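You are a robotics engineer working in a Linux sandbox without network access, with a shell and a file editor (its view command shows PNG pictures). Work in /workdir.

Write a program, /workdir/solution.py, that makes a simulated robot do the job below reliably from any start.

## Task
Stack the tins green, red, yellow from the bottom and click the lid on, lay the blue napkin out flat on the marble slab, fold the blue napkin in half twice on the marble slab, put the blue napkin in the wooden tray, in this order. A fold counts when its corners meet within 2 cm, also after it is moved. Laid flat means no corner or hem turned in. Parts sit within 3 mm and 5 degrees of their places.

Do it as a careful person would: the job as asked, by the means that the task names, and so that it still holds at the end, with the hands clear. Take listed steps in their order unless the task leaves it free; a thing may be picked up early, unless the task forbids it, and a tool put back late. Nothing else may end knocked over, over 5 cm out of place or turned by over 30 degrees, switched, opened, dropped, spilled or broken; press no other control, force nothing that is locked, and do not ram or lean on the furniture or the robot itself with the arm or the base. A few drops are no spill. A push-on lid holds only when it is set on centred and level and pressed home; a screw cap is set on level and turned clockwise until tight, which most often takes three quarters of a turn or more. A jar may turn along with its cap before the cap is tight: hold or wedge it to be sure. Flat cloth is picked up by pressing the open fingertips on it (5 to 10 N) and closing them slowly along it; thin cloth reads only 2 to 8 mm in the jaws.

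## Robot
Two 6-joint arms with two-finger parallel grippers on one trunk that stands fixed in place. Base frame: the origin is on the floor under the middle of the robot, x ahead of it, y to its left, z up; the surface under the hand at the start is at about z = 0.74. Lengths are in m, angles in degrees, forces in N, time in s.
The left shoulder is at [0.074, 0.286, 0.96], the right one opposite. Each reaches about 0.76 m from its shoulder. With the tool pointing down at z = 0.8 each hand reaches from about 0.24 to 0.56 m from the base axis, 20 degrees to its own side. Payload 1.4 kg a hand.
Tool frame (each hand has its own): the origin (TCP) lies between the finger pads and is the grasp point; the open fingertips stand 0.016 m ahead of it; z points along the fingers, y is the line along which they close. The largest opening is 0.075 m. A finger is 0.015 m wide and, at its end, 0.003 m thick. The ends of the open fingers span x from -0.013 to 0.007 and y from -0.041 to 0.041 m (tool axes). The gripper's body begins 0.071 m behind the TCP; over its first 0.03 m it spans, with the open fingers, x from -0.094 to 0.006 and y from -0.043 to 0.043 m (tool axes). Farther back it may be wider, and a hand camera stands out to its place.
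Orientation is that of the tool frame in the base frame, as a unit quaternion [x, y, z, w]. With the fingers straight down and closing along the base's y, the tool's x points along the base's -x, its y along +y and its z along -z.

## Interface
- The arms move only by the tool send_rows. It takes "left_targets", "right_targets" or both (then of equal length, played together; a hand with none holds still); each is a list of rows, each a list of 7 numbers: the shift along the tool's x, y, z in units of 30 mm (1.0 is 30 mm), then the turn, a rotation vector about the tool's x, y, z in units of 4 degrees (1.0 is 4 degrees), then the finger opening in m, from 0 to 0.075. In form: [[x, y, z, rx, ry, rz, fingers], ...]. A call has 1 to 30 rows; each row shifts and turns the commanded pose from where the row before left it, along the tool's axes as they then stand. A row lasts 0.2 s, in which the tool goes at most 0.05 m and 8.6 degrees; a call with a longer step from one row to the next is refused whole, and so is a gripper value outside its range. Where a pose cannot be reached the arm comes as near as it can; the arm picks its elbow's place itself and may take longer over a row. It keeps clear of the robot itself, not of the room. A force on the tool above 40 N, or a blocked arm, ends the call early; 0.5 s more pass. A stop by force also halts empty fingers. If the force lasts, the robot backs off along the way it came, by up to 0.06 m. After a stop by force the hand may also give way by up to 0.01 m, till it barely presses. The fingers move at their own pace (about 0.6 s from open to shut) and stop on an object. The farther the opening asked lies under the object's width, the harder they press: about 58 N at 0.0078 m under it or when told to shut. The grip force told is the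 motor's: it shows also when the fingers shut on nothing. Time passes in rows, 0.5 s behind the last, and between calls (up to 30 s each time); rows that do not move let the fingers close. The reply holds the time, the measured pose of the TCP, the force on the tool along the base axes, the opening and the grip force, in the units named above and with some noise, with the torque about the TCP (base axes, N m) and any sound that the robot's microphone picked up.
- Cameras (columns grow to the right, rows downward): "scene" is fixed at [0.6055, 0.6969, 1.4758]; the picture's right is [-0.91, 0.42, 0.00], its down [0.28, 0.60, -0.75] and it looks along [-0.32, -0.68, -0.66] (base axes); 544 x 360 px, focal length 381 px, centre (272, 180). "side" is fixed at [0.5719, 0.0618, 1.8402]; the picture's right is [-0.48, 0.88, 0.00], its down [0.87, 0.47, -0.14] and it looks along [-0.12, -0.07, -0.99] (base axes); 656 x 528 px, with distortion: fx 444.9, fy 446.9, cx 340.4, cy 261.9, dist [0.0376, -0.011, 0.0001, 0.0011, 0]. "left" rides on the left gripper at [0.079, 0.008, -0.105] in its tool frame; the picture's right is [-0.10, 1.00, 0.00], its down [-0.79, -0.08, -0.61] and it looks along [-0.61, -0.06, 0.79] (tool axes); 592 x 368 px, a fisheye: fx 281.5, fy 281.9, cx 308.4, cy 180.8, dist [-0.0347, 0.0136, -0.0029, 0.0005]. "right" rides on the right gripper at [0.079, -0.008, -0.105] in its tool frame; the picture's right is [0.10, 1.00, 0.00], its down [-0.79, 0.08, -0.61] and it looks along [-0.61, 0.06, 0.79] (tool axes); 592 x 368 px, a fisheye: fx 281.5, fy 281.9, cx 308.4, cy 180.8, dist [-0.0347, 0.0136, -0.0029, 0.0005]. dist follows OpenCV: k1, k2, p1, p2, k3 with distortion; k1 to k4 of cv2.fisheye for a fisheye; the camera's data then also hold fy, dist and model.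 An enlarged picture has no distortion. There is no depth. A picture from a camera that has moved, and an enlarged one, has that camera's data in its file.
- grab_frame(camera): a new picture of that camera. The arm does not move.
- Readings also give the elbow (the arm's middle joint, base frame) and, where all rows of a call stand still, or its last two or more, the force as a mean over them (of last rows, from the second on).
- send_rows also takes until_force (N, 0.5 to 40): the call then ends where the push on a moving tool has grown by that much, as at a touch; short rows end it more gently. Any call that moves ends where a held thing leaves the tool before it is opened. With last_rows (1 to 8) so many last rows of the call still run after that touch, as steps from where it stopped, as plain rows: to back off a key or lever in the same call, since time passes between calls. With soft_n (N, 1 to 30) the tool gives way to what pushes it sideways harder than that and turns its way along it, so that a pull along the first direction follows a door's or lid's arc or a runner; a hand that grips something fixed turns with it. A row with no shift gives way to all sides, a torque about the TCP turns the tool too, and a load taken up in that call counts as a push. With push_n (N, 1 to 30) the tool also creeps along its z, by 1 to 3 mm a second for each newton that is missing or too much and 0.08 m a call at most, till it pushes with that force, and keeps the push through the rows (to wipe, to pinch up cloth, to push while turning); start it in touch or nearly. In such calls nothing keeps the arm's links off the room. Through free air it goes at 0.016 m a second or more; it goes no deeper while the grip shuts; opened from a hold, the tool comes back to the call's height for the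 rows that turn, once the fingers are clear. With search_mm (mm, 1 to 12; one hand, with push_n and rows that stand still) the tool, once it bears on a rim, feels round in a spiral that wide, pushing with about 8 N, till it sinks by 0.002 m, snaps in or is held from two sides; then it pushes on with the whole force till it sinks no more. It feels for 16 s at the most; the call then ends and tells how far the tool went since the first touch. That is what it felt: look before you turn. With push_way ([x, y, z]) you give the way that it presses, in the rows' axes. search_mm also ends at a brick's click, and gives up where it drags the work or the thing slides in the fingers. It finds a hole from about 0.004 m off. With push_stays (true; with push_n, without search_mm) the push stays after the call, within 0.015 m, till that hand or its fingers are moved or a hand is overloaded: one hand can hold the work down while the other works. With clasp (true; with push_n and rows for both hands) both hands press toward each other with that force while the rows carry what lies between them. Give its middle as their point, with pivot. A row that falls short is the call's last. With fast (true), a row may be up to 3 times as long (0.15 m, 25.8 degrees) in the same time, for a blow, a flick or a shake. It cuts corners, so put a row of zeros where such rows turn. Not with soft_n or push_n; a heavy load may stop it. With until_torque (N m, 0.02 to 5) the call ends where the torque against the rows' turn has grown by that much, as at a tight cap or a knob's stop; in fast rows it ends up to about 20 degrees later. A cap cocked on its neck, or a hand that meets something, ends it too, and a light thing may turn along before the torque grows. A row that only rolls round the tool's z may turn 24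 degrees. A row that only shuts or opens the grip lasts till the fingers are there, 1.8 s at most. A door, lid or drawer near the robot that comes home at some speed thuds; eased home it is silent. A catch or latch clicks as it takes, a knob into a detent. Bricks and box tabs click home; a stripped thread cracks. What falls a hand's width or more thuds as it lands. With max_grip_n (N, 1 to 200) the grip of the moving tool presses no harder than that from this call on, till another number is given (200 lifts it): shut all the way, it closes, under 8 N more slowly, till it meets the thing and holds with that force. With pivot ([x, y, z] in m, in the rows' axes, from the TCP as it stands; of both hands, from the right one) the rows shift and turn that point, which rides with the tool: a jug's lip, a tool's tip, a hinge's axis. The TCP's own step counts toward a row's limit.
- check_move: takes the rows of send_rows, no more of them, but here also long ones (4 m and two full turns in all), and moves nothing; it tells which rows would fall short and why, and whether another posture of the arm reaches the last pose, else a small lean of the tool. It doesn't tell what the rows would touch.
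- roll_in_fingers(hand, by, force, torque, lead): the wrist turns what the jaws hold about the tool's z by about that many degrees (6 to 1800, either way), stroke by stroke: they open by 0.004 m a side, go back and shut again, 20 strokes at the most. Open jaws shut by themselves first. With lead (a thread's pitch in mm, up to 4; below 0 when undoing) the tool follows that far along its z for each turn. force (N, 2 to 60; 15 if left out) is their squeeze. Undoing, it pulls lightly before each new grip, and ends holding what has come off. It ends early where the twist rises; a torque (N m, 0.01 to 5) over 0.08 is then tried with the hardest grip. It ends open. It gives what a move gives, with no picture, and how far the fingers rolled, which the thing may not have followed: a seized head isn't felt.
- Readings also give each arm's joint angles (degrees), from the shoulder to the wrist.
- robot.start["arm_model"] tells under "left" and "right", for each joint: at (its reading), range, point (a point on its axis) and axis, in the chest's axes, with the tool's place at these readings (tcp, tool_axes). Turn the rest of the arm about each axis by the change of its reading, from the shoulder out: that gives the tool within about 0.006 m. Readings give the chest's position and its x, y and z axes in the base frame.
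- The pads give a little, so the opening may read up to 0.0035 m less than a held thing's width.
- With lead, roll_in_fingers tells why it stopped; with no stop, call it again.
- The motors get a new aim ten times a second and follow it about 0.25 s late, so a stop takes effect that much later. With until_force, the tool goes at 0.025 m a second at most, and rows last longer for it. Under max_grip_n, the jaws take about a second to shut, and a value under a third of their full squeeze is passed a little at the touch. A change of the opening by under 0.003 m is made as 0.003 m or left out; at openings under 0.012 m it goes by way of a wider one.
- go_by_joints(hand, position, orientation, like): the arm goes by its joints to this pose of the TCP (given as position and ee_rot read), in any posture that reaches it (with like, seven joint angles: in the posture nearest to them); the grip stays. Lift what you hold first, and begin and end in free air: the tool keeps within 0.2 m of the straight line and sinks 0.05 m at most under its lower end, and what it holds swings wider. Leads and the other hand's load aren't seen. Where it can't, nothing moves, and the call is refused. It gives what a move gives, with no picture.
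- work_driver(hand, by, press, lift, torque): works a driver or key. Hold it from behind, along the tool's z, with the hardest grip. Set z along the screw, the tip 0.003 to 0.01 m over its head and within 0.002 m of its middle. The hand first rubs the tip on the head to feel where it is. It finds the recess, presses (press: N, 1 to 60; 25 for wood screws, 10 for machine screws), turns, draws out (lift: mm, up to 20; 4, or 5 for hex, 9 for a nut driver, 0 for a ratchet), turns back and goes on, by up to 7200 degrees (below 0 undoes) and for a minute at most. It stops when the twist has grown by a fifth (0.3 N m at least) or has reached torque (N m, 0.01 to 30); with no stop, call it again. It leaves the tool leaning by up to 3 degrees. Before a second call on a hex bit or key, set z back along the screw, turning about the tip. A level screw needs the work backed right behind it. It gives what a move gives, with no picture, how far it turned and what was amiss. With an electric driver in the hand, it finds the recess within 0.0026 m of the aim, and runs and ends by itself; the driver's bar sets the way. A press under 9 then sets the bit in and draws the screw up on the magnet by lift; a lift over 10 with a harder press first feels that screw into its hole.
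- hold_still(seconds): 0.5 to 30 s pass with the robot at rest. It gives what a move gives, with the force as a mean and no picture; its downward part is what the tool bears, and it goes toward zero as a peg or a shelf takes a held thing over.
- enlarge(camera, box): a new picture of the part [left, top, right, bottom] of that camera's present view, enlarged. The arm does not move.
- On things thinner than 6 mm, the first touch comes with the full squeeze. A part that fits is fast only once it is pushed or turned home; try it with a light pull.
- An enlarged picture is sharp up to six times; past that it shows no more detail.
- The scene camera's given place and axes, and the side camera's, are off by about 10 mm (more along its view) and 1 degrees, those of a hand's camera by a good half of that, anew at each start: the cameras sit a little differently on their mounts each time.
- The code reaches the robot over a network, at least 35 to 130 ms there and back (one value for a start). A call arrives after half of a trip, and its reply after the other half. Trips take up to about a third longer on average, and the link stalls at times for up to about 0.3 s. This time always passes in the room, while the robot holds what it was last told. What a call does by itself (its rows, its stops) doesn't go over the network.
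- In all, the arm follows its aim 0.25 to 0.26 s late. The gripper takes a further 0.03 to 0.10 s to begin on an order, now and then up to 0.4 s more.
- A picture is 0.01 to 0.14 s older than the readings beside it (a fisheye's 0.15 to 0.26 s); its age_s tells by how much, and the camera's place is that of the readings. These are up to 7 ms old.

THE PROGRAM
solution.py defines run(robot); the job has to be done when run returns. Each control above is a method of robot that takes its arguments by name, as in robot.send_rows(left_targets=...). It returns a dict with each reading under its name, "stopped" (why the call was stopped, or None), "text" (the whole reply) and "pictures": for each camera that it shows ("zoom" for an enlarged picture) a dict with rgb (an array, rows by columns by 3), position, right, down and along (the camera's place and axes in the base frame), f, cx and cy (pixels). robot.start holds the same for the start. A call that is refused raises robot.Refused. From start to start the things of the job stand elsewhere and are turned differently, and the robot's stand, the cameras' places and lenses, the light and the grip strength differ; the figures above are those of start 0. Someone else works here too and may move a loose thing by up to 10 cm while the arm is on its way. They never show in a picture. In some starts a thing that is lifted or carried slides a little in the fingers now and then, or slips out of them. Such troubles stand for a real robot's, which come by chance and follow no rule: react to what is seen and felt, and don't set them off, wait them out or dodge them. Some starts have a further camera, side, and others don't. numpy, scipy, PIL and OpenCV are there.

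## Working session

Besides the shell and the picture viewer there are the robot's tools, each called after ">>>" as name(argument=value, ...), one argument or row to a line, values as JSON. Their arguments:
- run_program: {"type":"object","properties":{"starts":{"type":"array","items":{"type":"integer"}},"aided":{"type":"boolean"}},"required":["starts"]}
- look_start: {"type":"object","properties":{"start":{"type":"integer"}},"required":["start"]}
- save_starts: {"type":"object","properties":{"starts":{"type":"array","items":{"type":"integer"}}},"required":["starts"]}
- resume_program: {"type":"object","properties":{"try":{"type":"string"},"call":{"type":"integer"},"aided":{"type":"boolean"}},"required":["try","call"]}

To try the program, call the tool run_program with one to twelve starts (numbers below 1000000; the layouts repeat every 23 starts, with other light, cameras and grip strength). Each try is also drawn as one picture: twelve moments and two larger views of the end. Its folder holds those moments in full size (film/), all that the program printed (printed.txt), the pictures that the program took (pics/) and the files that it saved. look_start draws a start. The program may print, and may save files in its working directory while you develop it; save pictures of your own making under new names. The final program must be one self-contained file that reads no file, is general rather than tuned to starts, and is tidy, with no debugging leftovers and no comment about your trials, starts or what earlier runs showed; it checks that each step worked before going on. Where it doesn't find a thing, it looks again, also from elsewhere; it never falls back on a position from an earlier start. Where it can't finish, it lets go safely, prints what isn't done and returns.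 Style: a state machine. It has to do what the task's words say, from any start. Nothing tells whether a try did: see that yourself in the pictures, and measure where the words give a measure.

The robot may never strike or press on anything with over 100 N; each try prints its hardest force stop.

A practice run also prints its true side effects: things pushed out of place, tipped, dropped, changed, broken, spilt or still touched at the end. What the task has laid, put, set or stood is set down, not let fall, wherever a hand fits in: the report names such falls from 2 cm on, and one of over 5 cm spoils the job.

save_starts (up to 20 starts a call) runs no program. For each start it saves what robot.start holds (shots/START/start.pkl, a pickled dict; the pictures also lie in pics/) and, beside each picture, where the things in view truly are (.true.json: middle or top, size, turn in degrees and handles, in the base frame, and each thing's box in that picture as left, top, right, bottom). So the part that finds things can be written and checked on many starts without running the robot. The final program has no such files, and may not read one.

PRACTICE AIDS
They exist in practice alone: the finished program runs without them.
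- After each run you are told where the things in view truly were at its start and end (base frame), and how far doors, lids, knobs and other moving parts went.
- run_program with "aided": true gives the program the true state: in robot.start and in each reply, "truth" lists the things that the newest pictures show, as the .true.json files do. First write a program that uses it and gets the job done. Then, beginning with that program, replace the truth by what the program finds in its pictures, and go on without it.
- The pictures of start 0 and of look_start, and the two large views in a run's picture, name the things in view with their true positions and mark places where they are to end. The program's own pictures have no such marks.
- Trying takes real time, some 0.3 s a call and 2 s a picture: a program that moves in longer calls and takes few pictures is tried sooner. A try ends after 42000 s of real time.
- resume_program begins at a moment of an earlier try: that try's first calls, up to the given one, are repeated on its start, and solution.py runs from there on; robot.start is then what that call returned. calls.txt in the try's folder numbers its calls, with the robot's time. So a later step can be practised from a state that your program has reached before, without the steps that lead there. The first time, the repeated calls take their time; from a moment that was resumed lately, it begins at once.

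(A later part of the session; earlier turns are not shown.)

```bash
cd /workdir; cat src/f_job.py; cat exp/common.py; cat exp/g.py; cat exp/j.py; cat dev/x.sh
```

```text
# ---------------------------------------------------------------- the job

class Job:
    """The state machine: each state is a method that returns the name of the next one."""

    def __init__(self, robot):
        self.rig = Rig(robot)
        self.tiffin = Tiffin(self.rig)
        self.napkin = Napkin(self.rig)
        self.state = "calibrate"
        self.folds, self.scrapes = 0, 0
        self.visits = collections.Counter()

    def calibrate(self):
        self.rig.locate_slab()
        self.rig.calibrate()
        return "find_parts"

    def find_parts(self):
        if self.tiffin.next is None:
            return "find_napkin"
        self.tiffin.survey()
        return "move_part"

    def move_part(self):
        self.tiffin.move_next()
        return "move_part" if self.tiffin.next else "find_napkin"

    def find_napkin(self):
        self.napkin.search()
        return self.next_for_napkin()

    def next_for_napkin(self):
        """The state that follows from how the napkin lies; a fold only counts while the napkin keeps its shape."""
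        napkin = self.napkin
        if self.folds == 2 and napkin.is_quartered():
            napkin.locate_tray()
            return "done" if napkin.is_in_tray() else "put_away" if napkin.faces_tray() else "turn_packet"
        if self.folds == 1 and napkin.is_halved():
            if not napkin.lies_lengthwise():
                return "turn_strip"
            return "fold_twice" if napkin.lies_ready(napkin.lane) else "centre"
        self.folds = 0
        if napkin.is_flat():
            return "fold_once" if napkin.lies_ready(napkin.home) else "centre"
        if napkin.is_nearly_flat() and self.scrapes < 3:
            return "scrape"
        if napkin.shows_near_hem():
            return "lay_flat"
        return "draw_out" if self.rig.right.distance(napkin.cloth.outline).min() < 0.62 else "fetch"

    def fetch(self):
        self.napkin.fetch()
        return "find_napkin"

    def draw_out(self):
        self.napkin.draw_out()
        return "stretch"

    def stretch(self):
        self.napkin.stretch()
        return self.next_for_napkin()

    def lay_flat(self):
        self.scrapes = 0
        self.napkin.lay_flat()
        return self.next_for_napkin()

    def scrape(self):
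        self.scrapes += 1
        self.napkin.scrape()
        return self.next_for_napkin()

    def centre(self):
        self.napkin.centre(self.napkin.lane if self.folds else self.napkin.home)
        return self.next_for_napkin()

    def fold_once(self):
        self.folds = 1 if self.napkin.fold_once() <= FOLD_TOLERANCE else 0
        return self.next_for_napkin()

    def turn_strip(self):
        self.napkin.turn_strip()
        return self.next_for_napkin()

    def fold_twice(self):
        self.folds = 2 if self.napkin.fold_twice() <= FOLD_TOLERANCE else 0
        return self.next_for_napkin()

    def turn_packet(self):
        self.napkin.turn_packet()
        return self.next_for_napkin()

    def put_away(self):
        self.napkin.put_away()
        return self.next_for_napkin()

    def make_safe(self):
        self.tiffin.put_back()
        self.napkin.put_down()

    def step(self):
        try:
            self.state = getattr(self, self.state)()
        except (Setback, self.rig.robot.Refused) as setback:
            self.note(setback)
            self.state = {"calibrate": "calibrate", "find_parts": "find_parts", "move_part": "find_parts"}.get(self.state, "find_napkin")
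            with contextlib.suppress(Setback, self.rig.robot.Refused):
                self.make_safe()

    def note(self, setback):
        pass

    def run(self):
        while self.state != "done" and self.visits[self.state] < (12 if self.state in ("move_part", "change_grip") else 7):
            self.visits[self.state] += 1
            self.step()


def run(robot):
    Job(robot).run()
mm=lambda x:(np.array(x)*1e3).round().astype(int).tolist()
def runno(): return int(os.getcwd().split('/runs/')[1][:3])
def truec(rig):
    sl=rig.slab; return sl.centre+(np.array(tru('blue napkin')['own_corners'])-SPY.truth['marble slab']['top'])@yawed(sl.yaw).T
def spread4(tag=''):
    if 'blue napkin' not in SPY.truth: return
    c=np.array(tru('blue napkin')['own_corners']); d=cdist(c,c)[np.triu_indices(4,1)]; log('SPREAD',tag,mm(d[d<0.15]),mm(c-[0,0,0.75]),'top',mm(tru('blue napkin')['top_z']-0.75))
MOMENTS={}
def moment(run,ck,call=None):
    for l in open(f'/workdir/runs/{run}/calls.txt'):
        if l.split()[0]==str(call or ck): MOMENTS[float(l.split()[1])]=(run,ck,call or ck)
def auto(f):
    global run
    def run(robot):
        k=min(MOMENTS,key=lambda k:abs(k-robot.start['time'])); job=quick(robot,*MOMENTS[k]); log('FROM',MOMENTS[k])
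        try: f(job,job.rig,job.napkin)
        except Exception: log(traceback.format_exc())
        log('END')
_ra=ClothHands.release_ahead
def _ra2(h,ways,onward):
    if 'blue napkin' in SPY.truth: c=truec(h.rig); log('  landed',[(mm(a.tip-w[:3,3]),a.pose[:3,2].round(2).tolist(),mm((c-a.tip)[norm(c-a.tip)<0.08])) for a,w in ways.items()])
    _ra(h,ways,onward); spread4('released')
    for a,w in ways.items(): h.rig.snapshot(a,ring(w[:3,3],0.08))
ClothHands.release_ahead=_ra2
STOP=()
def main(job):
    while job.state!='done' and job.visits[job.state]<12 and job.state not in STOP:
        s=job.state; job.visits[s]+=1; job.step()
        if s in('fold_once','turn_strip','fold_twice','turn_packet','put_away'):
            fixed('scene',job.napkin.cloth.centre,0.14 if s in('fold_once','turn_strip') else 0.1,s); spread4(s)
            if ONCE and (s=='put_away' or not job.folds and job.state!='find_napkin'): break
ONCE=True
def onward(job,rig,n): job.state='find_napkin'; main(job)
moment('054_start15',286)
moment('076_start15',343)
moment('077_start15',343,354)
def spot_pose(rig,arm,p,facing):
    yaws,tilts=combinations(facing+np.radians([90,-90]),np.radians(np.arange(-42,46,6)))
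    poses=hand_pose(p,yaws,tilts)@pose(np.eye(3),-np.clip(0.05*tilts,-0.008,0.006)[:,None]*AHEAD)
    return poses[np.argmin(sum(rig.strain(arm,shifted(poses,l*UP),0.02,(),NO_ARM) for l in (0,0.035))+tilts**2+gap(poses,arm.pose)[1]/1000)]
def relc(rig,tag,ref=2):
    c=truec(rig); d=cdist(c,c).max(); log('REL',tag,mm(c-at_height(c[ref],rig.slab.centre[2])),'max3',mm(d),'max2',mm(cdist(c[:,:2],c[:,:2]).max()),'ref',mm(c[ref,:2]),'top',mm(tru('blue napkin')['top_z']-0.75))
def smooth(rig,a,corner,on,side,z=0.014):
    p=spot_pose(rig,a,corner+0.012*side-0.006*on,bearing(on)); s=lambda u,z:shifted(p,u*on+z*UP)
    rig.travel(a,s(-0.035,0.045),0.0); rig.go(a,s(-0.035,z+0.002),0.015); rig.settle({a:s(-0.035,z+0.001)},0.0015,2)
    rig.go(a,s(0,z),0.008); rig.settle({a:s(0,z)},0.0015,1); rig.press({a:-6*UP},2,0.004); relc(rig,'pressed')
    rig.follow({a:[shifted(a.pose,0.003*UP),s(0,0.045)]},0.015); rig.set_jaws({a:0.06}); rig.snapshot(a,ring(corner,0.07)); relc(rig,'smoothed')
FOLD_TOLERANCE=np.inf
auto(onward)
def fold3(job,rig,n,ins=0.075,lean=0,back=False,depth=0.028,short=0.0,zl=0.006,wide=0.048):
    h=n.hands; a=rig.left; corners=n.cloth.corners; near,far=corners[[3,0]],corners[[2,1]]; ref=1 if back else 2
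    if back: near,far=far,near
    on=unit(far.mean(0)-near.mean(0)); side=np.cross(on,UP); side*=np.sign(side@(near[1]-near[0])); lean=np.radians(lean)
    b=Bite(near[0]+ins*unit(near[1]-near[0]),on,20.0,depth)
    way=far[0]-(0.004+short+depth-0.028)*on+ins*unit(far[1]-far[0])+FOLD_ARCH@[on,UP]; way[-2:,2]+=zl
    b.later=h.stiff_carry(a,way[[-1]],turn(lean*np.cross(UP,on)))
    poses,c1=h.plan_pinches({a:b}); routes,c2=h.plan_carry(poses,{a:[b.middle+0.025*on+0.035*UP,*way]},0,lean); log('est costs',c1,c2)
    h.pinch({a:b}); relc(rig,'pinched',ref)
    rig.follow(routes,0.045); fixed('scene',far.mean(0)-0.04*on,0.09); L=routes[a][-1]
    c=truec(rig); log('landed',mm(a.tip-L[:3,3]),desc(a.pose),mm((c-a.tip)))
    op=np.array([0,0,1,2,3])*wide/3; y=L[:3,1]*np.sign(L[:3,1]@on); k=1 if lean<0.6 else -0.5
    rig.send({a:a.solve(shifted(L,op[:,None]/2*(k*level(y)-(1 if lean<0.6 else 0.5)*y*UP)))[0]+a.aim-a.angles},{a:op}); h.holders=[]; relc(rig,'opened',ref); h.withdraw([a]); relc(rig,'released',ref)
    rig.snapshot(a,ring(far.mean(0)-0.04*on,0.11))
    smooth(rig,a,at_height(truec(rig)[ref],far[0,2]),on,side); rig.rest(a); fixed('scene',far.mean(0)-0.06*on,0.08)
CASES={82:dict(ins=0.055),83:dict(lean=25),84:dict(back=True,lean=50),85:dict(back=True,lean=25,ins=0.055)}
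auto(lambda j,r,n:(log('CASE',CASES[runno()]),fixed('scene',r.slab.centre,0.1),fold3(j,r,n,**CASES[runno()])))
#!/bin/bash
cd /workdir; dev/mkexp.sh src/*.py dev/hooks.py dev/jobhooks.py dev/clothhooks.py "$@"
```

```bash
cd /workdir; cat src/b3_napkin.py; cat src/b1_view.py
```

```text
# ---------------------------------------------------------------- seeing the napkin and the tray

def looks_like_tray(rgb):
    red, green, blue = np.moveaxis(rgb, -1, 0)
    return (green - blue < 0.49 * (red - blue)) & (red > 1.25 * blue) & (green > 0.42 * red) & (red > 40)


def find_tray(view, around):
    """The tray's place near a point, on that level, and how well a reddish square fits there."""
    plan = Plan(around, 0.3, 0.002)
    rgb = view.sample(plan.points)
    votes = np.where(looks_like_tray(rgb), 1.0, -1.0 * (looks_like_wood(rgb) | looks_like_marble(rgb)))
    return best_square(plan, votes * view.shows(plan.points), TRAY_SIDE)


def blueness(rgb):
    return np.log((rgb[..., 2] + 12) / (rgb[..., 0] + 12))


def morph(mask, operation, radius):
    kernel = cv2.getStructuringElement(cv2.MORPH_ELLIPSE, (2 * radius + 1, 2 * radius + 1))
    return cv2.morphologyEx(mask.astype(np.uint8), operation, kernel) > 0


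def weave_of(blue, mask):
    """The local direction of the check, as complex numbers with four times its bearing."""
    down, across = np.gradient(cv2.GaussianBlur(blue.astype(np.float32), (0, 0), 2))
    weights = np.hypot(down, across) * morph(mask, cv2.MORPH_ERODE, 4)
    angles = 4 * np.arctan2(down, across)
    real, imaginary, total = (cv2.GaussianBlur(weights * part, (0, 0), 14) for part in (np.cos(angles), np.sin(angles), 1))
    return (real + 1j * imaginary) / (total + 1e-4)


def fit_line(points, start, end, doubt=0.02):
    """Shifts the ends of a stretch sideways, by about doubt at most, onto the line that most of the points follow."""
    along = unit(level(end - start))
    across = np.cross(UP, along)
    shares = (points - start) @ along / norm(level(end - start))
    shifts = consensus(np.c_[1 - shares, shares], (points - start) @ across, np.ones(len(points)), np.full(2, doubt), 0.003)
    return np.array([start, end]) + shifts[:, None] * across


def legs_of(corners):
    """For each corner of a four-sided figure, the directions of its sides: lengthwise, then across."""
    return unit(corners[[[1, 3], [0, 2], [3, 1], [2, 0]]] - corners[:, None])


class Cloth:
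    """The napkin's silhouette on a plan with millimetre cells, pieced together from views."""

    def __init__(self, plan, views):
        self.plan, self.views = plan, views
        shown, blue, stripes = np.zeros((3, *plan.points.shape[:2]), bool)
        for view in views:
            rgb, fresh = view.sample(plan.points), view.shows(plan.points) & ~shown
            tint = cv2.GaussianBlur(blueness(rgb), (0, 0), 1)
            blue |= morph(fresh & (tint > 0.16) & (rgb[..., 2] > rgb[..., 0] + 14), cv2.MORPH_OPEN, 1)
            stripes |= fresh & (tint > -0.115) & (rgb[..., 0] < view.glare)
            shown |= fresh
        stripes = morph(stripes & morph(blue, cv2.MORPH_DILATE, 9), cv2.MORPH_OPEN, 2)
        labels, _ = ndimage.label(ndimage.binary_fill_holes(morph(blue | stripes, cv2.MORPH_CLOSE, 9)))
        self.mask = mask = (labels > 0) & (labels == np.bincount(labels.ravel(), blue.ravel()).argmax())
        self.share = mask.sum() * (plan.cell / NAPKIN_SIDE) ** 2
        if self.share < 0.03:
            raise Setback("the napkin is not in sight")
        self.centre = plan.points[mask].mean(0)
        self.hidden = plan.points[morph(mask, cv2.MORPH_DILATE, 12) & ~shown][::40]
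        columns, rows = cv2.findContours(mask.astype(np.uint8), cv2.RETR_EXTERNAL, cv2.CHAIN_APPROX_NONE)[0][0][::3, 0].T
        border, weave = plan.points[rows, columns], weave_of(blue, mask)[rows, columns]
        inward = unit(np.cross(np.roll(border, -6, 0) - np.roll(border, 6, 0), UP))
        behind, ahead = (unit(level(np.roll(border, steps, 0) - border)) for steps in (12, -12))
        hemness, *leg_fits = (np.real(weave * np.exp(-4j * bearing(way))) for way in (inward, behind, ahead))
        cornerness = np.maximum(np.min(leg_fits, axis=0), 0) * np.cross(behind, ahead)[:, 2]
        in_view = morph(shown, cv2.MORPH_ERODE, 6)[rows, columns]
        if in_view.sum() < 20:
            raise Setback("the napkin's edge is not in sight")
        self.outline, self.inward, self.hemness, self.cornerness = (part[in_view] for part in (border, inward, hemness, cornerness))

    def near_hem(self):
        """The right and left end of the longest straight hem that faces the robot."""
        facing = (self.inward[:, 0] > 0.6) & (self.hemness > 0.2)
        if facing.sum() >= 20:
            points = self.outline[facing]
            start, end = fit_line(points, *(np.median(points, 0) + [[0, -0.15, 0], [0, 0.15, 0]]), 0.08)
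            along = unit(end - start)
            places, offsets = np.array([along, np.cross(along, UP)]) @ (self.outline - start).T
            hem = places[facing & (np.abs(offsets) < 0.012) & (np.abs(self.inward @ along) < 0.4)]
            if len(hem) >= 20:
                places = places[(np.abs(offsets) < 0.015) & (places > hem.min() - 0.025) & (places < hem.max() + 0.025)]
                return start + np.array([[places.min()], [places.max()]]) * along
        return np.array([self.centre, self.centre])

    def corners(self):
        """The corners of the best four-sided figure: near right, far right, far left, near left."""
        box = self.plan.place(cv2.boxPoints(cv2.minAreaRect(self.plan.cells(self.outline).astype(np.float32))))
        box = at_height(box[np.argsort(bearing(box - box.mean(0)))], self.centre[2])
        lines = []
        for start, end in zip(box, np.roll(box, -1, 0)):
            inward = np.cross(UP, unit(end - start))
            points = self.outline[(self.inward @ inward > 0.8) & ((self.outline - start) @ inward < 0.05)]
            lines.append(np.cross(*at_height(fit_line(points, start, end), 1.0)))
        crossings = np.cross(np.roll(lines, 1, 0), lines)
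        crossings = at_height(crossings / crossings[:, 2:], self.centre[2])
        return np.array([self.sharpen(*corner) for corner in zip(crossings, legs_of(crossings))])

    def sharpen(self, corner, legs):
        """Moves a corner to where the stretches of the outline next to it would meet."""
        for _ in range(2):
            places = ((self.outline - corner) @ np.linalg.pinv(legs)).T
            beside = (np.abs(places) < 0.015) & (np.abs(places[::-1] - 0.025) < 0.011)
            corner = corner + (np.array([np.median(np.r_[off[near], 0]) for off, near in zip(places, beside)]) + 0.0007) @ legs
        return corner

    def gaps(self, points):
        """How far points lie from the outline."""
        return cdist(points[:, :2], self.outline[:, :2]).min(1)


class Swatch:
    """The look of the napkin at one of its corners, by which that corner is found again."""

    def __init__(self, views, corner, legs):
        self.tints = self.sample(views, corner, legs, -15, 48)

    @staticmethod
    def sample(views, corner, legs, first, last):
        """The tints on a millimetre grid along a corner's legs."""
        points = corner + np.dstack(np.meshgrid(*[np.arange(first, last) / 1000] * 2)) @ legs
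        tints = np.select([view.shows(points) for view in views], [blueness(view.sample(points)) for view in views])
        return cv2.GaussianBlur(np.clip(tints, -0.18, 0.3).astype(np.float32), (0, 0), 1.5)

    def find(self, views, guess, legs, reach, margin):
        """The corner's place within reach (mm) of a guess, and how well it fits; margin (mm) is the bare ground round it."""
        area = self.sample(views, guess, legs, -margin - reach, 48 + reach)
        fits = cv2.matchTemplate(area, self.tints[15 - margin:, 15 - margin:], cv2.TM_CCOEFF_NORMED)
        _, fit, _, cell = cv2.minMaxLoc(fits)
        return guess + (np.array(cell) - reach) / 1000 @ legs, fit


# ---------------------------------------------------------------- pictures

class View:
    """A picture with its lens and the pose from which it was taken."""

    def __init__(self, picture, balance=(1, 1, 1)):
        self.rgb = np.asarray(picture["rgb"] * np.asarray(balance), np.float32)
        self.glare = 240 * balance[0]
        self.size = np.array(self.rgb.shape[1::-1])
        self.focal = np.array([picture["f"], picture.get("fy", picture["f"])])
        self.centre = np.array([picture["cx"], picture["cy"]]) - 0.5
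        self.fisheye = [*picture["dist"][::-1], 1] if picture.get("model") == "fisheye" else None
        axes = np.c_[picture["right"], picture["down"], picture["along"]]
        self.frame = pose(turn(rotvec_of(axes)), picture["position"])
        self.free = np.ones(self.rgb.shape[:2], np.uint8)

    @property
    def eye(self):
        return self.frame[:3, 3]

    def pixels(self, local):
        if self.fisheye is None:
            return local[..., :2] / np.maximum(local[..., 2:], 1e-3) * self.focal + self.centre
        angle = np.arctan2(norm(local[..., :2]), local[..., 2])
        bent = angle * np.polyval(self.fisheye, angle ** 2)
        return unit(local[..., :2]) * bent[..., None] * self.focal + self.centre

    def project(self, points):
        return self.pixels(apply(inverse(self.frame), points))

    def rays(self, pixels):
        """Directions in the camera's axes."""
        plane = (np.asarray(pixels, float) - self.centre) / self.focal
        if self.fisheye is None:
            return unit(at_height(plane, 1.0))
        angles = np.linspace(0, 1.5, 400)
        angle = np.interp(norm(plane), angles * np.polyval(self.fisheye, angles ** 2), angles)
        return at_height(unit(plane) * np.sin(angle)[..., None], np.cos(angle))

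    def read(self, pixels, image=None):
        image = self.rgb if image is None else image
        places = np.clip(pixels, -9, 3e4).astype(np.float32).reshape(-1, pixels.shape[-2], 2)
        return cv2.remap(image, places, None, cv2.INTER_LINEAR).reshape(pixels.shape[:-1] + image.shape[2:])

    def sample(self, points, image=None):
        return self.read(self.project(points), image)

    def shows(self, points):
        return self.sample(points, self.free) > 0

    def cover(self, points):
        """Marks what lies behind the convex body with these corners as hidden."""
        local = apply(inverse(self.frame), points)
        local = local[local[:, 2] > 0.01]
        if len(local) > 2:
            cv2.fillConvexPoly(self.free, cv2.convexHull(self.pixels(local).round().astype(np.int32)), 0)


class Plan:
    """A square grid on a level plane, for looking at pictures from above."""

    def __init__(self, centre, reach, cell):
        self.cell = cell
        self.origin = np.asarray(centre) - [reach, reach, 0]
        count = int(round(2 * reach / cell)) + 1
        self.points = self.place(np.dstack(np.meshgrid(np.arange(count), np.arange(count))))

    def place(self, cells):
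        return self.origin + level(np.asarray(cells) * self.cell)

    def cells(self, points):
        return (points - self.origin)[..., :2] / self.cell

    def best(self, score):
        return self.points[np.unravel_index(np.argmax(score), score.shape)]


def peak_offset(before, peak, after):
    """Where the parabola through three samples has its top, from the middle one."""
    return 0.5 * (before - after) / np.minimum(before - 2 * peak + after, -1e-9)


# ---------------------------------------------------------------- the slab and the fingertips

def looks_like_marble(rgb):
    red, green, blue = np.moveaxis(rgb, -1, 0)
    return (blue > 0.64 * red) & (blue < 1.1 * red) & (green > 105) & (green > 0.8 * red)


def looks_like_wood(rgb):
    red, green, blue = np.moveaxis(rgb, -1, 0)
    return (blue < 0.62 * red) & (red > 70) & (green > 0.58 * red) & (green < 0.95 * red)


def best_square(plan, votes, side):
    """The square with most votes inside and fewest around it, after its score (1 at best)."""
    best = (-np.inf, None)
    for yaw in np.radians(np.arange(-45, 45, 3)):
        patch = Plan(np.zeros(3), round(0.9 * side / plan.cell) * plan.cell, plan.cell)
        beyond = Square(np.zeros(3), yaw, side).beyond(patch.points)
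        inside, around = beyond < 0, (beyond >= 0) & (beyond < 0.08 * side)
        score = cv2.filter2D(votes, -1, (inside / inside.sum() - around / around.sum()) / 2)
        if score.max() > best[0]:
            best = (score.max(), Square(plan.best(score), yaw, side))
    return best


def find_slab(view):
    """The slab's rough place in a view, and how well a marble square on wood fits there."""
    plan = Plan([0.45, 0.0, TABLE_HEIGHT + SLAB_THICKNESS], 0.8, 0.008)
    rgb = view.sample(plan.points)
    return best_square(plan, (looks_like_marble(rgb) * 1.0 - looks_like_wood(rgb)) * view.shows(plan.points), SLAB_SIDE)


def slab_edges(view, slab, doubt):
    """Rays to the slab's top edges, sought within doubt (radians): rows of side number and direction."""
    found = [np.zeros((0, 4))]
    steps = np.arange(-2 * int(doubt * view.focal[0]) - 36, 2 * int(doubt * view.focal[0]) + 37) / 2
    for side in range(4):
        out, along = slab.outward([side, side + 1])
        edge = slab.centre + slab.side * (out / 2 + np.linspace(-0.475, 0.475, 50)[:, None] * along)
        start = view.project(edge)
        across = unit(view.project(edge + 0.002 * along) - start)[:, ::-1] * [1, -1]
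        across *= np.sign(np.sum(across * (view.project(edge + 0.002 * out) - start), 1))[:, None]
        scan = start[:, None] + across[:, None] * steps[:, None]
        rgb = view.read(scan)
        smooth = ndimage.uniform_filter1d(rgb, 8, axis=1)
        fall = -ndimage.gaussian_filter1d(rgb[..., 2], 1.6, axis=1, order=1)
        likely = ((fall > 4) & (fall > np.roll(fall, 1, 1)) & (fall >= np.roll(fall, -1, 1))
                  & np.roll(looks_like_marble(smooth), 8, 1) & np.roll(looks_like_wood(smooth), -26, 1)
                  & (ndimage.minimum_filter1d(view.read(scan, view.free), 25, axis=1) > 0))
        likely[:, :30] = likely[:, -30:] = False
        rows = np.flatnonzero(likely.any(1))
        if len(rows) < 8:
            continue
        at = np.argmax(fall * likely, 1)[rows]
        offset = steps[at] + peak_offset(fall[rows, at - 1], fall[rows, at], fall[rows, at + 1]) / 2
        rays = view.rays(start[rows] + across[rows] * offset[:, None])
        first, second = np.triu_indices(len(rays), 4)
        in_line = np.abs(unit(np.cross(rays[first], rays[second])) @ rays.T) < 0.0015
        rays = rays[in_line[in_line.sum(1).argmax()]]
        if len(rays) >= 8:
            found.append(np.c_[np.full(len(rays), side), rays])
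    return np.concatenate(found)


def edge_misfit(frame, edges, slab):
    """The angles by which edge rays from a camera pose miss the slab's edges, in units of their noise."""
    out, along = slab.outward(edges[:, 0]), slab.outward(edges[:, 0] + 1)
    normals = unit(np.cross(slab.centre + slab.side / 2 * out - frame[:3, 3], along))
    return np.sum(normals * (edges[:, 1:] @ frame[:3, :3].T), 1) / 0.002


def white_balance(views, slab):
    """Gains for the colour channels that give the marble its usual tint."""
    rgb = np.array([view.sample(Plan(slab.centre, 0.12, 0.01).points) for view in views])
    rgb = rgb[looks_like_marble(rgb) & (rgb.max(-1) < 245)]
    return MARBLE_TINT / np.median(rgb / rgb[:, 1:2], axis=0)


def find_fingertips(view, expected):
    """Rays to the two dark fingertips seen against the slab near the expected pixels, or None."""
    grey = cv2.GaussianBlur(view.rgb.mean(2), (0, 0), 1.0)
    reach = int(0.09 * view.focal[0])
    tips = []
    for column, row in expected.round().astype(int):
        left, top = max(column - reach, 0), max(row - reach, 0)
        patch = grey[top:row + reach, left:column + reach]
        bright, dark = np.percentile(patch, [70, 2])
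        if dark > 0.6 * bright:
            return None
        labels, _ = ndimage.label(patch < (bright + dark) / 2)
        rows, columns = np.nonzero(labels == np.bincount(labels[-1], labels[-1] > 0).argmax())
        if rows.min() < 3:
            return None
        end = rows <= rows.min() + 0.008 * view.focal[0]
        tips.append([left + columns[end].mean(), top + rows.min() - 0.5])
    return view.rays(tips)
```

```bash
cd /workdir; cat src/c_rig.py
```

```text
# ---------------------------------------------------------------- the arms

# Balls that wrap the hand: x, y, z from the shut fingertips, the share of the opening that adds to y, and the radius.
HAND_BALLS = np.array([[x, side * y, z, side / 2, radius]
                       for x, y, z, radius in [(-0.003, 0.001, -0.012, 0.012), (-0.014, 0.003, -0.042, 0.021),
                                               (-0.015, 0.008, -0.078, 0.025), (-0.07, 0.008, -0.078, 0.025)]
                       for side in (-1, 1)] + [[0.083, 0, -0.128, 0, 0.025], [-0.044, 0, -0.11, 0, 0.05]])
ARM_RADII = np.r_[HAND_BALLS[:, 4], 0.045, 0.045, 0.05, 0.045, 0.045, 0.055, 0.045, 0.045, 0.055]
NO_ARM = np.zeros((len(ARM_RADII), 3))
OPEN_FINGERTIPS = np.array([[0.0064, -0.039, -0.001], [0.0064, 0.039, -0.001]])
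FINGER_SHAPE = np.array([[0.009, -0.002, 0.002], [0.009, 0.006, 0.002], [-0.008, -0.002, 0.002],
                         [-0.06, -0.002, -0.085], [0.004, -0.002, -0.085], [0.004, 0.03, -0.085]])
PALM_SHAPE = np.array(list(itertools.product((-0.094, 0.008), (-0.046, 0.046), (-0.08, -0.117))))


def arms_apart(balls, others):
    squares = np.sum(balls ** 2, -1)[..., None] + np.sum(others ** 2, -1)[..., None, :] - 2 * balls @ np.swapaxes(others, -1, -2)
    return (np.sqrt(np.abs(squares)) - ARM_RADII[:, None] - ARM_RADII).min((-1, -2))


class Arm:
    """One arm: its readings, what it was last told, and how its true pose differs from the read one."""

    # Spreads of the calibrated errors: joint zeros, sag per N m, the camera's mount and the arm's.
    SPREAD = np.r_[np.radians([0.6, 0.6, 0.6, 3, 2.5, 3]), np.radians([0.01, 0.04, 0.04, 0.3, 0.3, 0.3]),
                   [0.008] * 3, np.radians([0.5] * 3), [0.004] * 3, np.radians([0.3, 1.0, 0.1])]
    SAG = np.radians([0, 0.14, 0, 0.35, 0.7, 0])
    PLAY = np.radians(0.12)

    def __init__(self, name, start):
        self.name = name
        chest = pose(np.array(start["chest axes"]).T, start["chest position"])
        self.chain = Chain(start["arm_model"][name], chest)
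        self.lens = View(start["pictures"][name])
        self.mount = inverse(self.chain.tool) @ self.lens.frame
        self.errors = np.zeros(len(self.SPREAD))
        self.play = np.zeros(6)
        self.balance = np.ones(3, np.float32)
        self.read(start)
        self.aim = self.angles
        self.jaw = self.opening

    def read(self, reply):
        axes = Rotation.from_quat(reply[self.name + "_ee_rot"]).as_matrix()
        self.angles = self.chain.solve(pose(axes, reply[self.name + "_position"] + TIP_AHEAD * axes[:, 2]))[0]
        self.opening = float(np.clip(reply[self.name + "_opening"], 0, JAW_OPEN))
        self.squeeze = reply[self.name + "_finger_force"]
        self.force = np.array(reply.get(self.name + "_mean force", reply[self.name + "_wrist_force"]))

    def _bend(self, angles, errors):
        """True minus read joint angles."""
        hand = self.chain.forward(angles) @ np.array([-0.04, 0, -0.12, 1])
        return errors[:6] + (self.SAG + errors[6:12]) * self.chain.torques(angles, hand[..., :3], -10 * UP)

    def _stand(self, errors):
        """How the whole arm is displaced; the readings are about right in the home posture."""
        home = self.chain.forward(self.chain.home + self._bend(self.chain.home, errors))
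        return shifted(small_pose(errors[18:]), self.chain.tool[:3, 3]) @ pose(np.eye(3), -home[:3, 3])

    def true_pose(self, angles, errors=None, play=None):
        errors = self.errors if errors is None else errors
        bent = angles + self._bend(angles, errors) + (self.play if play is None else play)
        return self._stand(errors) @ self.chain.forward(bent)

    def camera_in_hand(self, errors=None):
        errors = self.errors if errors is None else errors
        return self.mount @ small_pose(errors[12:18])

    def solve(self, target):
        """The joint readings at which the hand truly has a pose, and the degrees of room there."""
        angles, room = self.chain.solve(inverse(self._stand(self.errors)) @ target)
        angles = angles - self._bend(angles, self.errors) - self.play
        return angles, np.minimum(self.chain.solve(self.chain.forward(angles))[1], room + 2)

    @property
    def pose(self):
        return self.true_pose(self.angles)

    @property
    def tip(self):
        return self.pose[:3, 3]

    def shifted_aims(self, shifts):
        return self.solve(shifted(self.true_pose(self.aim), shifts))[0]

    def rows(self, track, openings):
        """The rows for send_rows that lead through a list of joint aims."""
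        poses = self.chain.forward(track) @ pose(np.eye(3), -TIP_AHEAD * UP)
        steps = inverse(poses[:-1]) @ poses[1:]
        return np.c_[steps[:, :3, 3] / 0.03, np.degrees(rotvec_of(steps[:, :3, :3])) / 4, np.broadcast_to(openings, len(steps))]

    def outward(self, point):
        return bearing(point - self.chain.foot)

    def distance(self, point):
        return norm(level(point - self.chain.foot))

    def balls(self, angles, opening=None):
        """The middles of balls with ARM_RADII that wrap the arm, from the fingertips to the shoulder."""
        points, axes = self.chain.joints(angles)
        shoulder, elbow, knuckle, wrist = np.moveaxis(points[..., 1:5, :], -2, 0)
        motor = wrist - 0.06 * self.chain.signs[4] * axes[..., 4, :]
        limbs = np.stack([motor, wrist, *np.linspace(knuckle, elbow, 4), *np.linspace(elbow, shoulder, 4)[1:]], -2)
        hand = HAND_BALLS[:, :3] + HAND_BALLS[:, 3:4] * [0, self.opening if opening is None else opening, 0]
        return np.concatenate([apply(self.true_pose(angles), hand), limbs], -2)


class Rig:
    """Both arms with their cameras, and what they have to keep clear of."""

    def __init__(self, robot):
        self.robot = robot
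        self.arms = self.left, self.right = [Arm(name, robot.start) for name in HANDS]
        self.slab = None
        self.posts = {"mast": (2 * UP, 0.04)}
        self.sounds = ""
        self.random = np.random.default_rng(0)

    def other(self, arm):
        return self.right if arm is self.left else self.left

    def nearer(self, point):
        return min(self.arms, key=lambda arm: arm.distance(point))

    @property
    def table(self):
        return TABLE_HEIGHT if self.slab is None else self.slab.centre[2] - SLAB_THICKNESS

    def on_surface(self, points):
        return at_height(points, self.table + SLAB_THICKNESS * (self.slab.beyond(level(points)) < 0))

    # ------------------------------------------------------------ keeping clear

    def clearance(self, arm, angles, opening=JAW_OPEN, ignore=(), other_balls=None):
        """The least distance of the arm from the table, the robot and the upright things in posts."""
        balls, other = arm.balls(angles, opening), self.other(arm)
        others = other.balls(other.angles) if other_balls is None else other_balls
        hand, both_radii = slice(len(HAND_BALLS)), ARM_RADII[:, None] + ARM_RADII
        past_trunk = np.where(LEFT, np.abs(balls), balls) - np.abs(arm.chain.foot) - [0.11, 0.12, -0.05]
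        gaps = [(balls[..., 4:, 2] - ARM_RADII[4:]).min(-1) - self.table - TRAY_HEIGHT + 0.004,
                arms_apart(balls, others),
                (norm(balls[..., hand, None, :] - balls[..., None, -3:, :]) - both_radii[hand, -3:]).min((-1, -2)) - 0.015,
                (norm(np.maximum(past_trunk, 0)) - ARM_RADII)[..., :-3].min(-1)]
        for name, (top, radius) in self.posts.items():
            if name not in ignore:
                beside, above = norm(level(balls - top)) - radius, balls[..., 2] - top[2]
                gaps.append((np.hypot(np.maximum(beside, 0), np.maximum(above, 0)) - ARM_RADII).min(-1))
        return np.min(gaps, axis=0)

    def strain(self, arm, targets, opening, ignore=(), other_balls=None):
        """A cost for poses: small in easy reach, infinite out of reach or too close to something."""
        angles, room = arm.solve(targets)
        clear = self.clearance(arm, angles, opening, ignore, other_balls)
        cost = np.maximum(12 - room, 0) / 12 + np.maximum(0.025 - clear, 0) / 0.025
        return np.where((room > 2) & (clear > 0.004), cost, np.inf)

    @staticmethod
    def cheapest_route(arm, options, costs, start):
        """Picks one pose from each row of options so that costs and joint travel are least; returns poses and cost."""
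        totals, previous, choices = np.zeros(1), arm.solve(start)[0][None], []
        for angles, cost in zip(arm.solve(options)[0], costs):
            ways = totals + 10 * cdist(angles, previous, "sqeuclidean")
            totals, previous = ways.min(1) + cost, angles
            choices.append(ways.argmin(1))
        picks = [totals.argmin()]
        for choice in choices[:0:-1]:
            picks.insert(0, choice[picks[0]])
        return options[np.arange(len(options)), picks], totals.min()

    # ------------------------------------------------------------ moving

    def note(self, reply):
        for arm in self.arms:
            arm.read(reply)
        self.sounds += " ".join(line for line in reply["text"].splitlines() if line.startswith("heard"))

    def wait(self, seconds=0.5):
        self.note(self.robot.hold_still(seconds=seconds))

    def send(self, tracks, jaws=None):
        """Plays one list of joint aims per arm, a row each; a step that is too long for a row is halved."""
        tracks = {arm: np.array([arm.aim, *track]) for arm, track in tracks.items()}
        rows = {arm: arm.rows(track, (jaws or {}).get(arm, arm.jaw)) for arm, track in tracks.items()}
        too_long = np.any([(norm(steps[:, :3]) > 1.63) | (norm(steps[:, 3:6]) > 2.1) for steps in rows.values()], axis=0)
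        if too_long.any():
            long = np.flatnonzero(too_long)
            return self.send({arm: np.insert(track[1:], long, (track[long] + track[long + 1]) / 2, 0) for arm, track in tracks.items()},
                             {arm: np.repeat(steps[:, 6], 1 + too_long) for arm, steps in rows.items()})
        for first in range(0, len(too_long), 30):
            reply = self.robot.send_rows(**{arm.name + "_targets": rows[arm][first:first + 30].tolist() for arm in rows})
            self.note(reply)
            for arm, track in tracks.items():
                arm.aim, arm.jaw = track[:first + 31][-1], rows[arm][:first + 30][-1, 6]
            if reply["stopped"] or "out of reach" in reply["text"]:
                for arm in tracks:
                    arm.aim = arm.angles
                raise Setback(f"the arm was stopped: {reply['stopped'] or 'out of reach'}")

    def swing(self, goals, pace=0.045):
        """Moves arms straight in joint space."""
        count = 1
        while True:
            tracks = {arm: np.linspace(arm.aim, goal, count + 1) for arm, goal in goals.items()}
            steps = [gap(arm.chain.forward(track[:-1]), arm.chain.forward(track[1:])) for arm, track in tracks.items()]
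            excess = max(max(way.max() / pace, angle.max() / 8) for way, angle in steps)
            if excess <= 1:
                return self.send({arm: track[1:] for arm, track in tracks.items()})
            count = int(np.ceil(count * excess))

    def follow(self, routes, pace=0.03):
        """Moves hands together along straight lines through lists of poses; pace is in metres a row."""
        routes = {arm: np.array([arm.true_pose(arm.aim), *route]) for arm, route in routes.items()}
        needs = [np.maximum(way / pace, angle / 7) for way, angle in (gap(r[:-1], r[1:]) for r in routes.values())]
        counts = np.maximum(np.ceil(np.max(needs, axis=0)), 1).astype(int)
        tracks = {}
        for arm, route in routes.items():
            poses = np.concatenate([blend(a, b, np.arange(1, n + 1) / n) for a, b, n in zip(route, route[1:], counts)])
            angles, room = arm.solve(poses)
            if room.min() < -12:
                raise Setback(f"the {arm.name} arm cannot follow its way")
            tracks[arm] = np.clip(angles, *arm.chain.limits.T)
        self.send(tracks)

    def go(self, arm, target, pace=0.03):
        self.follow({arm: [target]}, pace)

    def travel(self, arm, target, opening=JAW_OPEN):
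        """Takes an empty hand to a pose, by a detour if something is in the way."""
        goal, widest = arm.solve(target)[0], max(opening, arm.opening)
        arm.jaw = opening
        need = min(0.025, self.clearance(arm, np.array([arm.angles, goal]), widest).min() - 0.003)
        if self.clearance(arm, np.linspace(arm.angles, goal, 25), widest).min() < need:
            middle = (arm.angles + goal) / 2
            vias = middle + self.random.normal(size=(200, 6)) * np.linspace(0.1, 0.6, 200)[:, None]
            vias, room = arm.chain.solve(arm.chain.forward(vias))
            vias = vias[room > 3]
            ways = np.concatenate([np.linspace(arm.angles, vias, 14), np.linspace(vias, goal, 14)])
            clear = self.clearance(arm, ways, widest).min(0)
            if clear.max() < min(need, 0.003):
                raise Setback(f"no free way for the {arm.name} arm")
            self.swing({arm: vias[np.argmax(np.minimum(clear, need) - 0.002 * norm(vias - middle))]})
        self.swing({arm: goal})

    def settle(self, targets, within=0.001, tries=8):
        """Nudges the aims until the joints' friction and sag no longer keep the hands off their poses."""
        for _ in range(tries):
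            aims = {}
            for arm, target in targets.items():
                way, angle = gap(arm.pose, target)
                if way > within or angle > 1.0:
                    aims[arm] = arm.aim + np.clip(arm.solve(target)[0] - arm.angles, -0.03, 0.03)
            if not aims:
                break
            self.swing(aims)

    def press(self, forces, rows=2, air=0.0):
        """Goes through a gap of air, then shifts the aims so that the soft joints add these forces at the fingertips."""
        tracks = {}
        for arm, force in forces.items():
            touch = arm.shifted_aims(air * unit(force))
            tracks[arm] = np.linspace(touch, touch + arm.chain.torques(arm.angles, arm.tip, force) / JOINT_STIFFNESS, rows + 1)
        self.send(tracks)

    def set_jaws(self, openings):
        self.send({arm: [arm.aim] for arm in openings}, openings)

    def rest_pose(self, arm):
        side = np.sign(arm.chain.foot[1])
        return hand_pose(at_height(arm.chain.foot + 0.27 * heading(0.7 * side), 1.03), 0.7 * side, 0.4)

    def rest(self, arm):
        if gap(arm.pose, self.rest_pose(arm))[0] > 0.03:
            self.travel(arm, self.rest_pose(arm))

    # ------------------------------------------------------------ looking

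    def sight(self, arm, poses, points):
        """Which points the camera would see, past its open fingers and the other arm, from hand poses."""
        cameras = poses @ arm.camera_in_hand()
        local = apply(inverse(cameras), points)
        across, down = np.moveaxis(local[..., :2] / np.maximum(local[..., 2:], 1e-3), -1, 0)
        past_fingers = (down < -0.16 + 0.7 * np.clip(np.abs(across) - 0.35, 0, 0.6)) | ((np.abs(across) < 0.18) & (down < 0.2))
        other = self.other(arm)
        eyes = cameras[..., None, :3, 3]
        balls = other.balls(other.angles) - eyes
        rays = unit(points - eyes)
        along = np.maximum(rays @ np.swapaxes(balls, -1, -2), 0)
        past_arm = (norm(balls)[..., None, :] ** 2 - along ** 2 > ARM_RADII ** 2)[..., 2:].all(-1)
        return past_fingers & past_arm & (np.abs(across) < 1.0) & (down > -1.05)

    def lookouts(self, arm, middle, heights, count=6000):
        """Reachable, clear hand poses around a point, and their joint angles."""
        random = self.random.uniform
        swing = arm.outward(middle) + random(-0.7, 0.7, count)
        tips = at_height(arm.chain.foot + random(0.15, 0.62, (count, 1)) * heading(swing), self.table + random(*heights, count))
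        poses = hand_pose(tips, swing + random(-1.8, 1.8, count), random(0, 0.9, count), swing + random(-1.2, 1.2, count))
        poses = poses[(arm.chain.solve(poses)[1] > 7) & (tips[:, 0] > 0.24) & (np.abs(swing) < 1.2)]
        angles = arm.solve(poses)[0]
        clear = self.clearance(arm, angles) > 0.03
        return poses[clear], angles[clear]

    def go_look(self, arm, points, steepness=1.0, away_from=None):
        """Takes an open hand to where its camera sees the points at about that sine of slope, and returns the view."""
        poses, angles = self.lookouts(arm, points.mean(0), (0.14, 0.45))
        eyes = (poses @ arm.camera_in_hand())[:, :3, 3]
        score = (4 * self.sight(arm, poses, points).mean(1) - 2 * np.abs(unit(eyes[:, None] - points)[..., 2] - steepness).mean(1)
                 - 0.05 * np.abs(angles - arm.angles).max(1))
        if away_from is not None:
            score += 3 * np.minimum(norm(eyes - away_from), 0.2)
        best = np.argsort(-score)[:30]
        direct = self.clearance(arm, np.linspace(arm.angles, angles[best], 12)[2:]).min(0) > 0.025
        for choice in best[np.argsort(-score[best] - 0.3 * direct)][::10]:
            with contextlib.suppress(Setback):
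                self.travel(arm, poses[choice])
                return self.look(arm, points)
        raise Setback(f"the {arm.name} arm cannot get to where it would see")

    def snapshot(self, arm, points):
        """An enlarged picture from a hand's camera that takes in the points, with the robot masked out."""
        self.wait()
        lens = arm.lens
        lens.frame = arm.pose @ arm.camera_in_hand()
        pixels = np.clip(lens.project(points), [60, 0], lens.size - [60, 0])
        low = np.minimum(pixels.min(0), lens.size - 100)
        box = np.r_[low, np.maximum(pixels.max(0), low + [100, 40])]
        view = View(self.robot.enlarge(camera=arm.name, box=[int(v) for v in box])["pictures"]["zoom"], arm.balance)
        view.frame = lens.frame
        view.cover(apply(arm.pose, PALM_SHAPE))
        for side in (-1, 1):
            view.cover(apply(arm.pose, (FINGER_SHAPE + [0, arm.opening / 2, 0]) * [1, side, 1]))
        other = self.other(arm)
        for middle, radius in zip(other.balls(other.angles), ARM_RADII):
            view.cover(middle + ring(0, radius) @ turn_onto(UP, middle - view.eye).T)
        return view

    def register(self, arm, view, spread, doubts):
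        """Corrects a view's pose, and the arm's play with it, by the slab's edges; returns those edges."""
        def camera(play):
            return arm.true_pose(arm.angles, play=play) @ arm.camera_in_hand()

        for doubt in doubts:
            edges = slab_edges(view, self.slab, doubt)
            arm.play = least_squares(lambda play: np.r_[edge_misfit(camera(play), edges, self.slab), play / spread],
                                     np.zeros(6), loss="soft_l1", x_scale=0.01).x
            view.frame = camera(arm.play)
        return edges

    def look(self, arm, points):
        arm.play = np.zeros(6)
        view = self.snapshot(arm, points)
        self.register(arm, view, Arm.PLAY, [0.02])
        return view

    # ------------------------------------------------------------ calibrating

    def locate_slab(self):
        """Finds the slab roughly, from the hands' present places or else from others."""
        for swing in (None, 0.0, -0.6, 0.6):
            if swing is not None:
                self.swing({arm: arm.solve(hand_pose(at_height(arm.chain.foot + 0.27 * heading(swing), 1.0), swing, 0.25))[0]
                            for arm in self.arms})
            cameras = HANDS + ("scene",)
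            views = [View(self.robot.grab_frame(camera=name)["pictures"][name]) for name in cameras]
            score, slab = max((find_slab(view) for view in views), key=lambda found: found[0])
            if score > 0.45:
                self.slab = slab
                return
        raise Setback("the marble slab is not in sight")

    def measure_fingertips(self, arm):
        """Holds the open fingers in front of the slab and returns the rays to their tips."""
        poses, angles = self.lookouts(arm, self.slab.centre, (0.12, 0.2))
        eyes = (poses @ arm.camera_in_hand())[:, None, :3, 3]
        rays = unit(apply(poses, OPEN_FINGERTIPS) - eyes)
        behind = eyes + rays * (self.slab.centre[2] - eyes[..., 2:]) / np.minimum(rays[..., 2:], -0.01)
        order = np.argsort(self.slab.beyond(behind).max(1) + 0.02 * np.abs(angles - arm.angles).max(1))
        for choice in order[:40:10]:
            self.travel(arm, poses[choice])
            tips = apply(arm.pose, OPEN_FINGERTIPS)
            view = self.snapshot(arm, apply(arm.pose, ring(0, 0.058)))
            rays = find_fingertips(view, view.project(tips))
            if rays is not None:
                return rays
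        raise Setback(f"the {arm.name} fingertips cannot be made out")

    def sight_slab(self, arm, count=10):
        """Views the slab from postures that differ much; returns joint angles, view and edge rays for each."""
        outline = self.slab.outline(8)
        poses, angles = self.lookouts(arm, self.slab.centre, (0.12, 0.35))
        seen = self.sight(arm, poses, outline).mean(1)
        good = seen >= min(0.6, np.percentile(seen, 90))
        poses, angles, chosen = poses[good], angles[good], [seen[good].argmax()]
        weights = np.array([2, 2, 1.5, 2, 2, 0.7])
        while len(chosen) < count:
            chosen.append(norm((angles[:, None] - angles[chosen]) * weights).min(1).argmax())
        sightings = []
        while chosen:
            nearest = min(chosen, key=lambda i: np.abs(angles[i] - arm.angles).max())
            chosen.remove(nearest)
            self.travel(arm, poses[nearest])
            view = self.snapshot(arm, Square(self.slab.centre, self.slab.yaw, SLAB_SIDE + 0.08).outline(4))
            edges = self.register(arm, view, 0.06, [0.13, 0.05, 0.012])
            arm.play = np.zeros(6)
            if len(set(edges[:, 0])) >= 3:
                sightings.append((arm.angles, view, edges))
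        if len(sightings) < 6:
            raise Setback(f"the {arm.name} camera saw too little of the slab")
        return list(zip(*sightings))

    def calibrate(self):
        """Fits both arms' errors and the slab's place to views of the slab and of the fingertips."""
        angles, views, edges, tips = {}, {}, {}, {}
        for arm in self.arms:
            self.rest(self.other(arm))
            angles[arm], views[arm], edges[arm] = self.sight_slab(arm)
            tips[arm] = self.measure_fingertips(arm)
        spread = np.r_[0.05, 0.05, 0.003, 0.1, Arm.SPREAD, Arm.SPREAD]

        def unpack(values):
            values = values * spread
            slab = Square(self.slab.centre + values[:3], self.slab.yaw + values[3], SLAB_SIDE)
            return slab, dict(zip(self.arms, values[4:].reshape(2, -1)))

        def cameras(arm, errors):
            return arm.true_pose(np.array(angles[arm]), errors[arm]) @ arm.camera_in_hand(errors[arm])

        def misfit(values):
            slab, errors = unpack(values)
            parts = [values]
            for arm in self.arms:
                rays = unit(apply(inverse(arm.camera_in_hand(errors[arm])), OPEN_FINGERTIPS))
                parts.append((rays - tips[arm]).ravel() / 0.002)
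                parts += [edge_misfit(camera, seen, slab) / 2 for camera, seen in zip(cameras(arm, errors), edges[arm])]
            return np.concatenate(parts)

        values = np.zeros(len(spread))
        for doubt in (0.015, 0.006, 0.004):
            values = least_squares(misfit, values, loss="soft_l1", max_nfev=25, ftol=1e-4).x
            slab, errors = unpack(values)
            for arm in self.arms:
                for view, camera in zip(views[arm], cameras(arm, errors)):
                    view.frame = camera
                edges[arm] = [slab_edges(view, slab, doubt) for view in views[arm]]
        if np.median(np.abs(misfit(values))) > 0.7 or min(sum(map(len, edges[arm])) for arm in self.arms) < 500:
            raise Setback("the views of the slab do not agree")
        self.slab = slab
        for arm in self.arms:
            arm.errors = errors[arm]
            arm.balance = arm.balance * white_balance(views[arm], slab)
```

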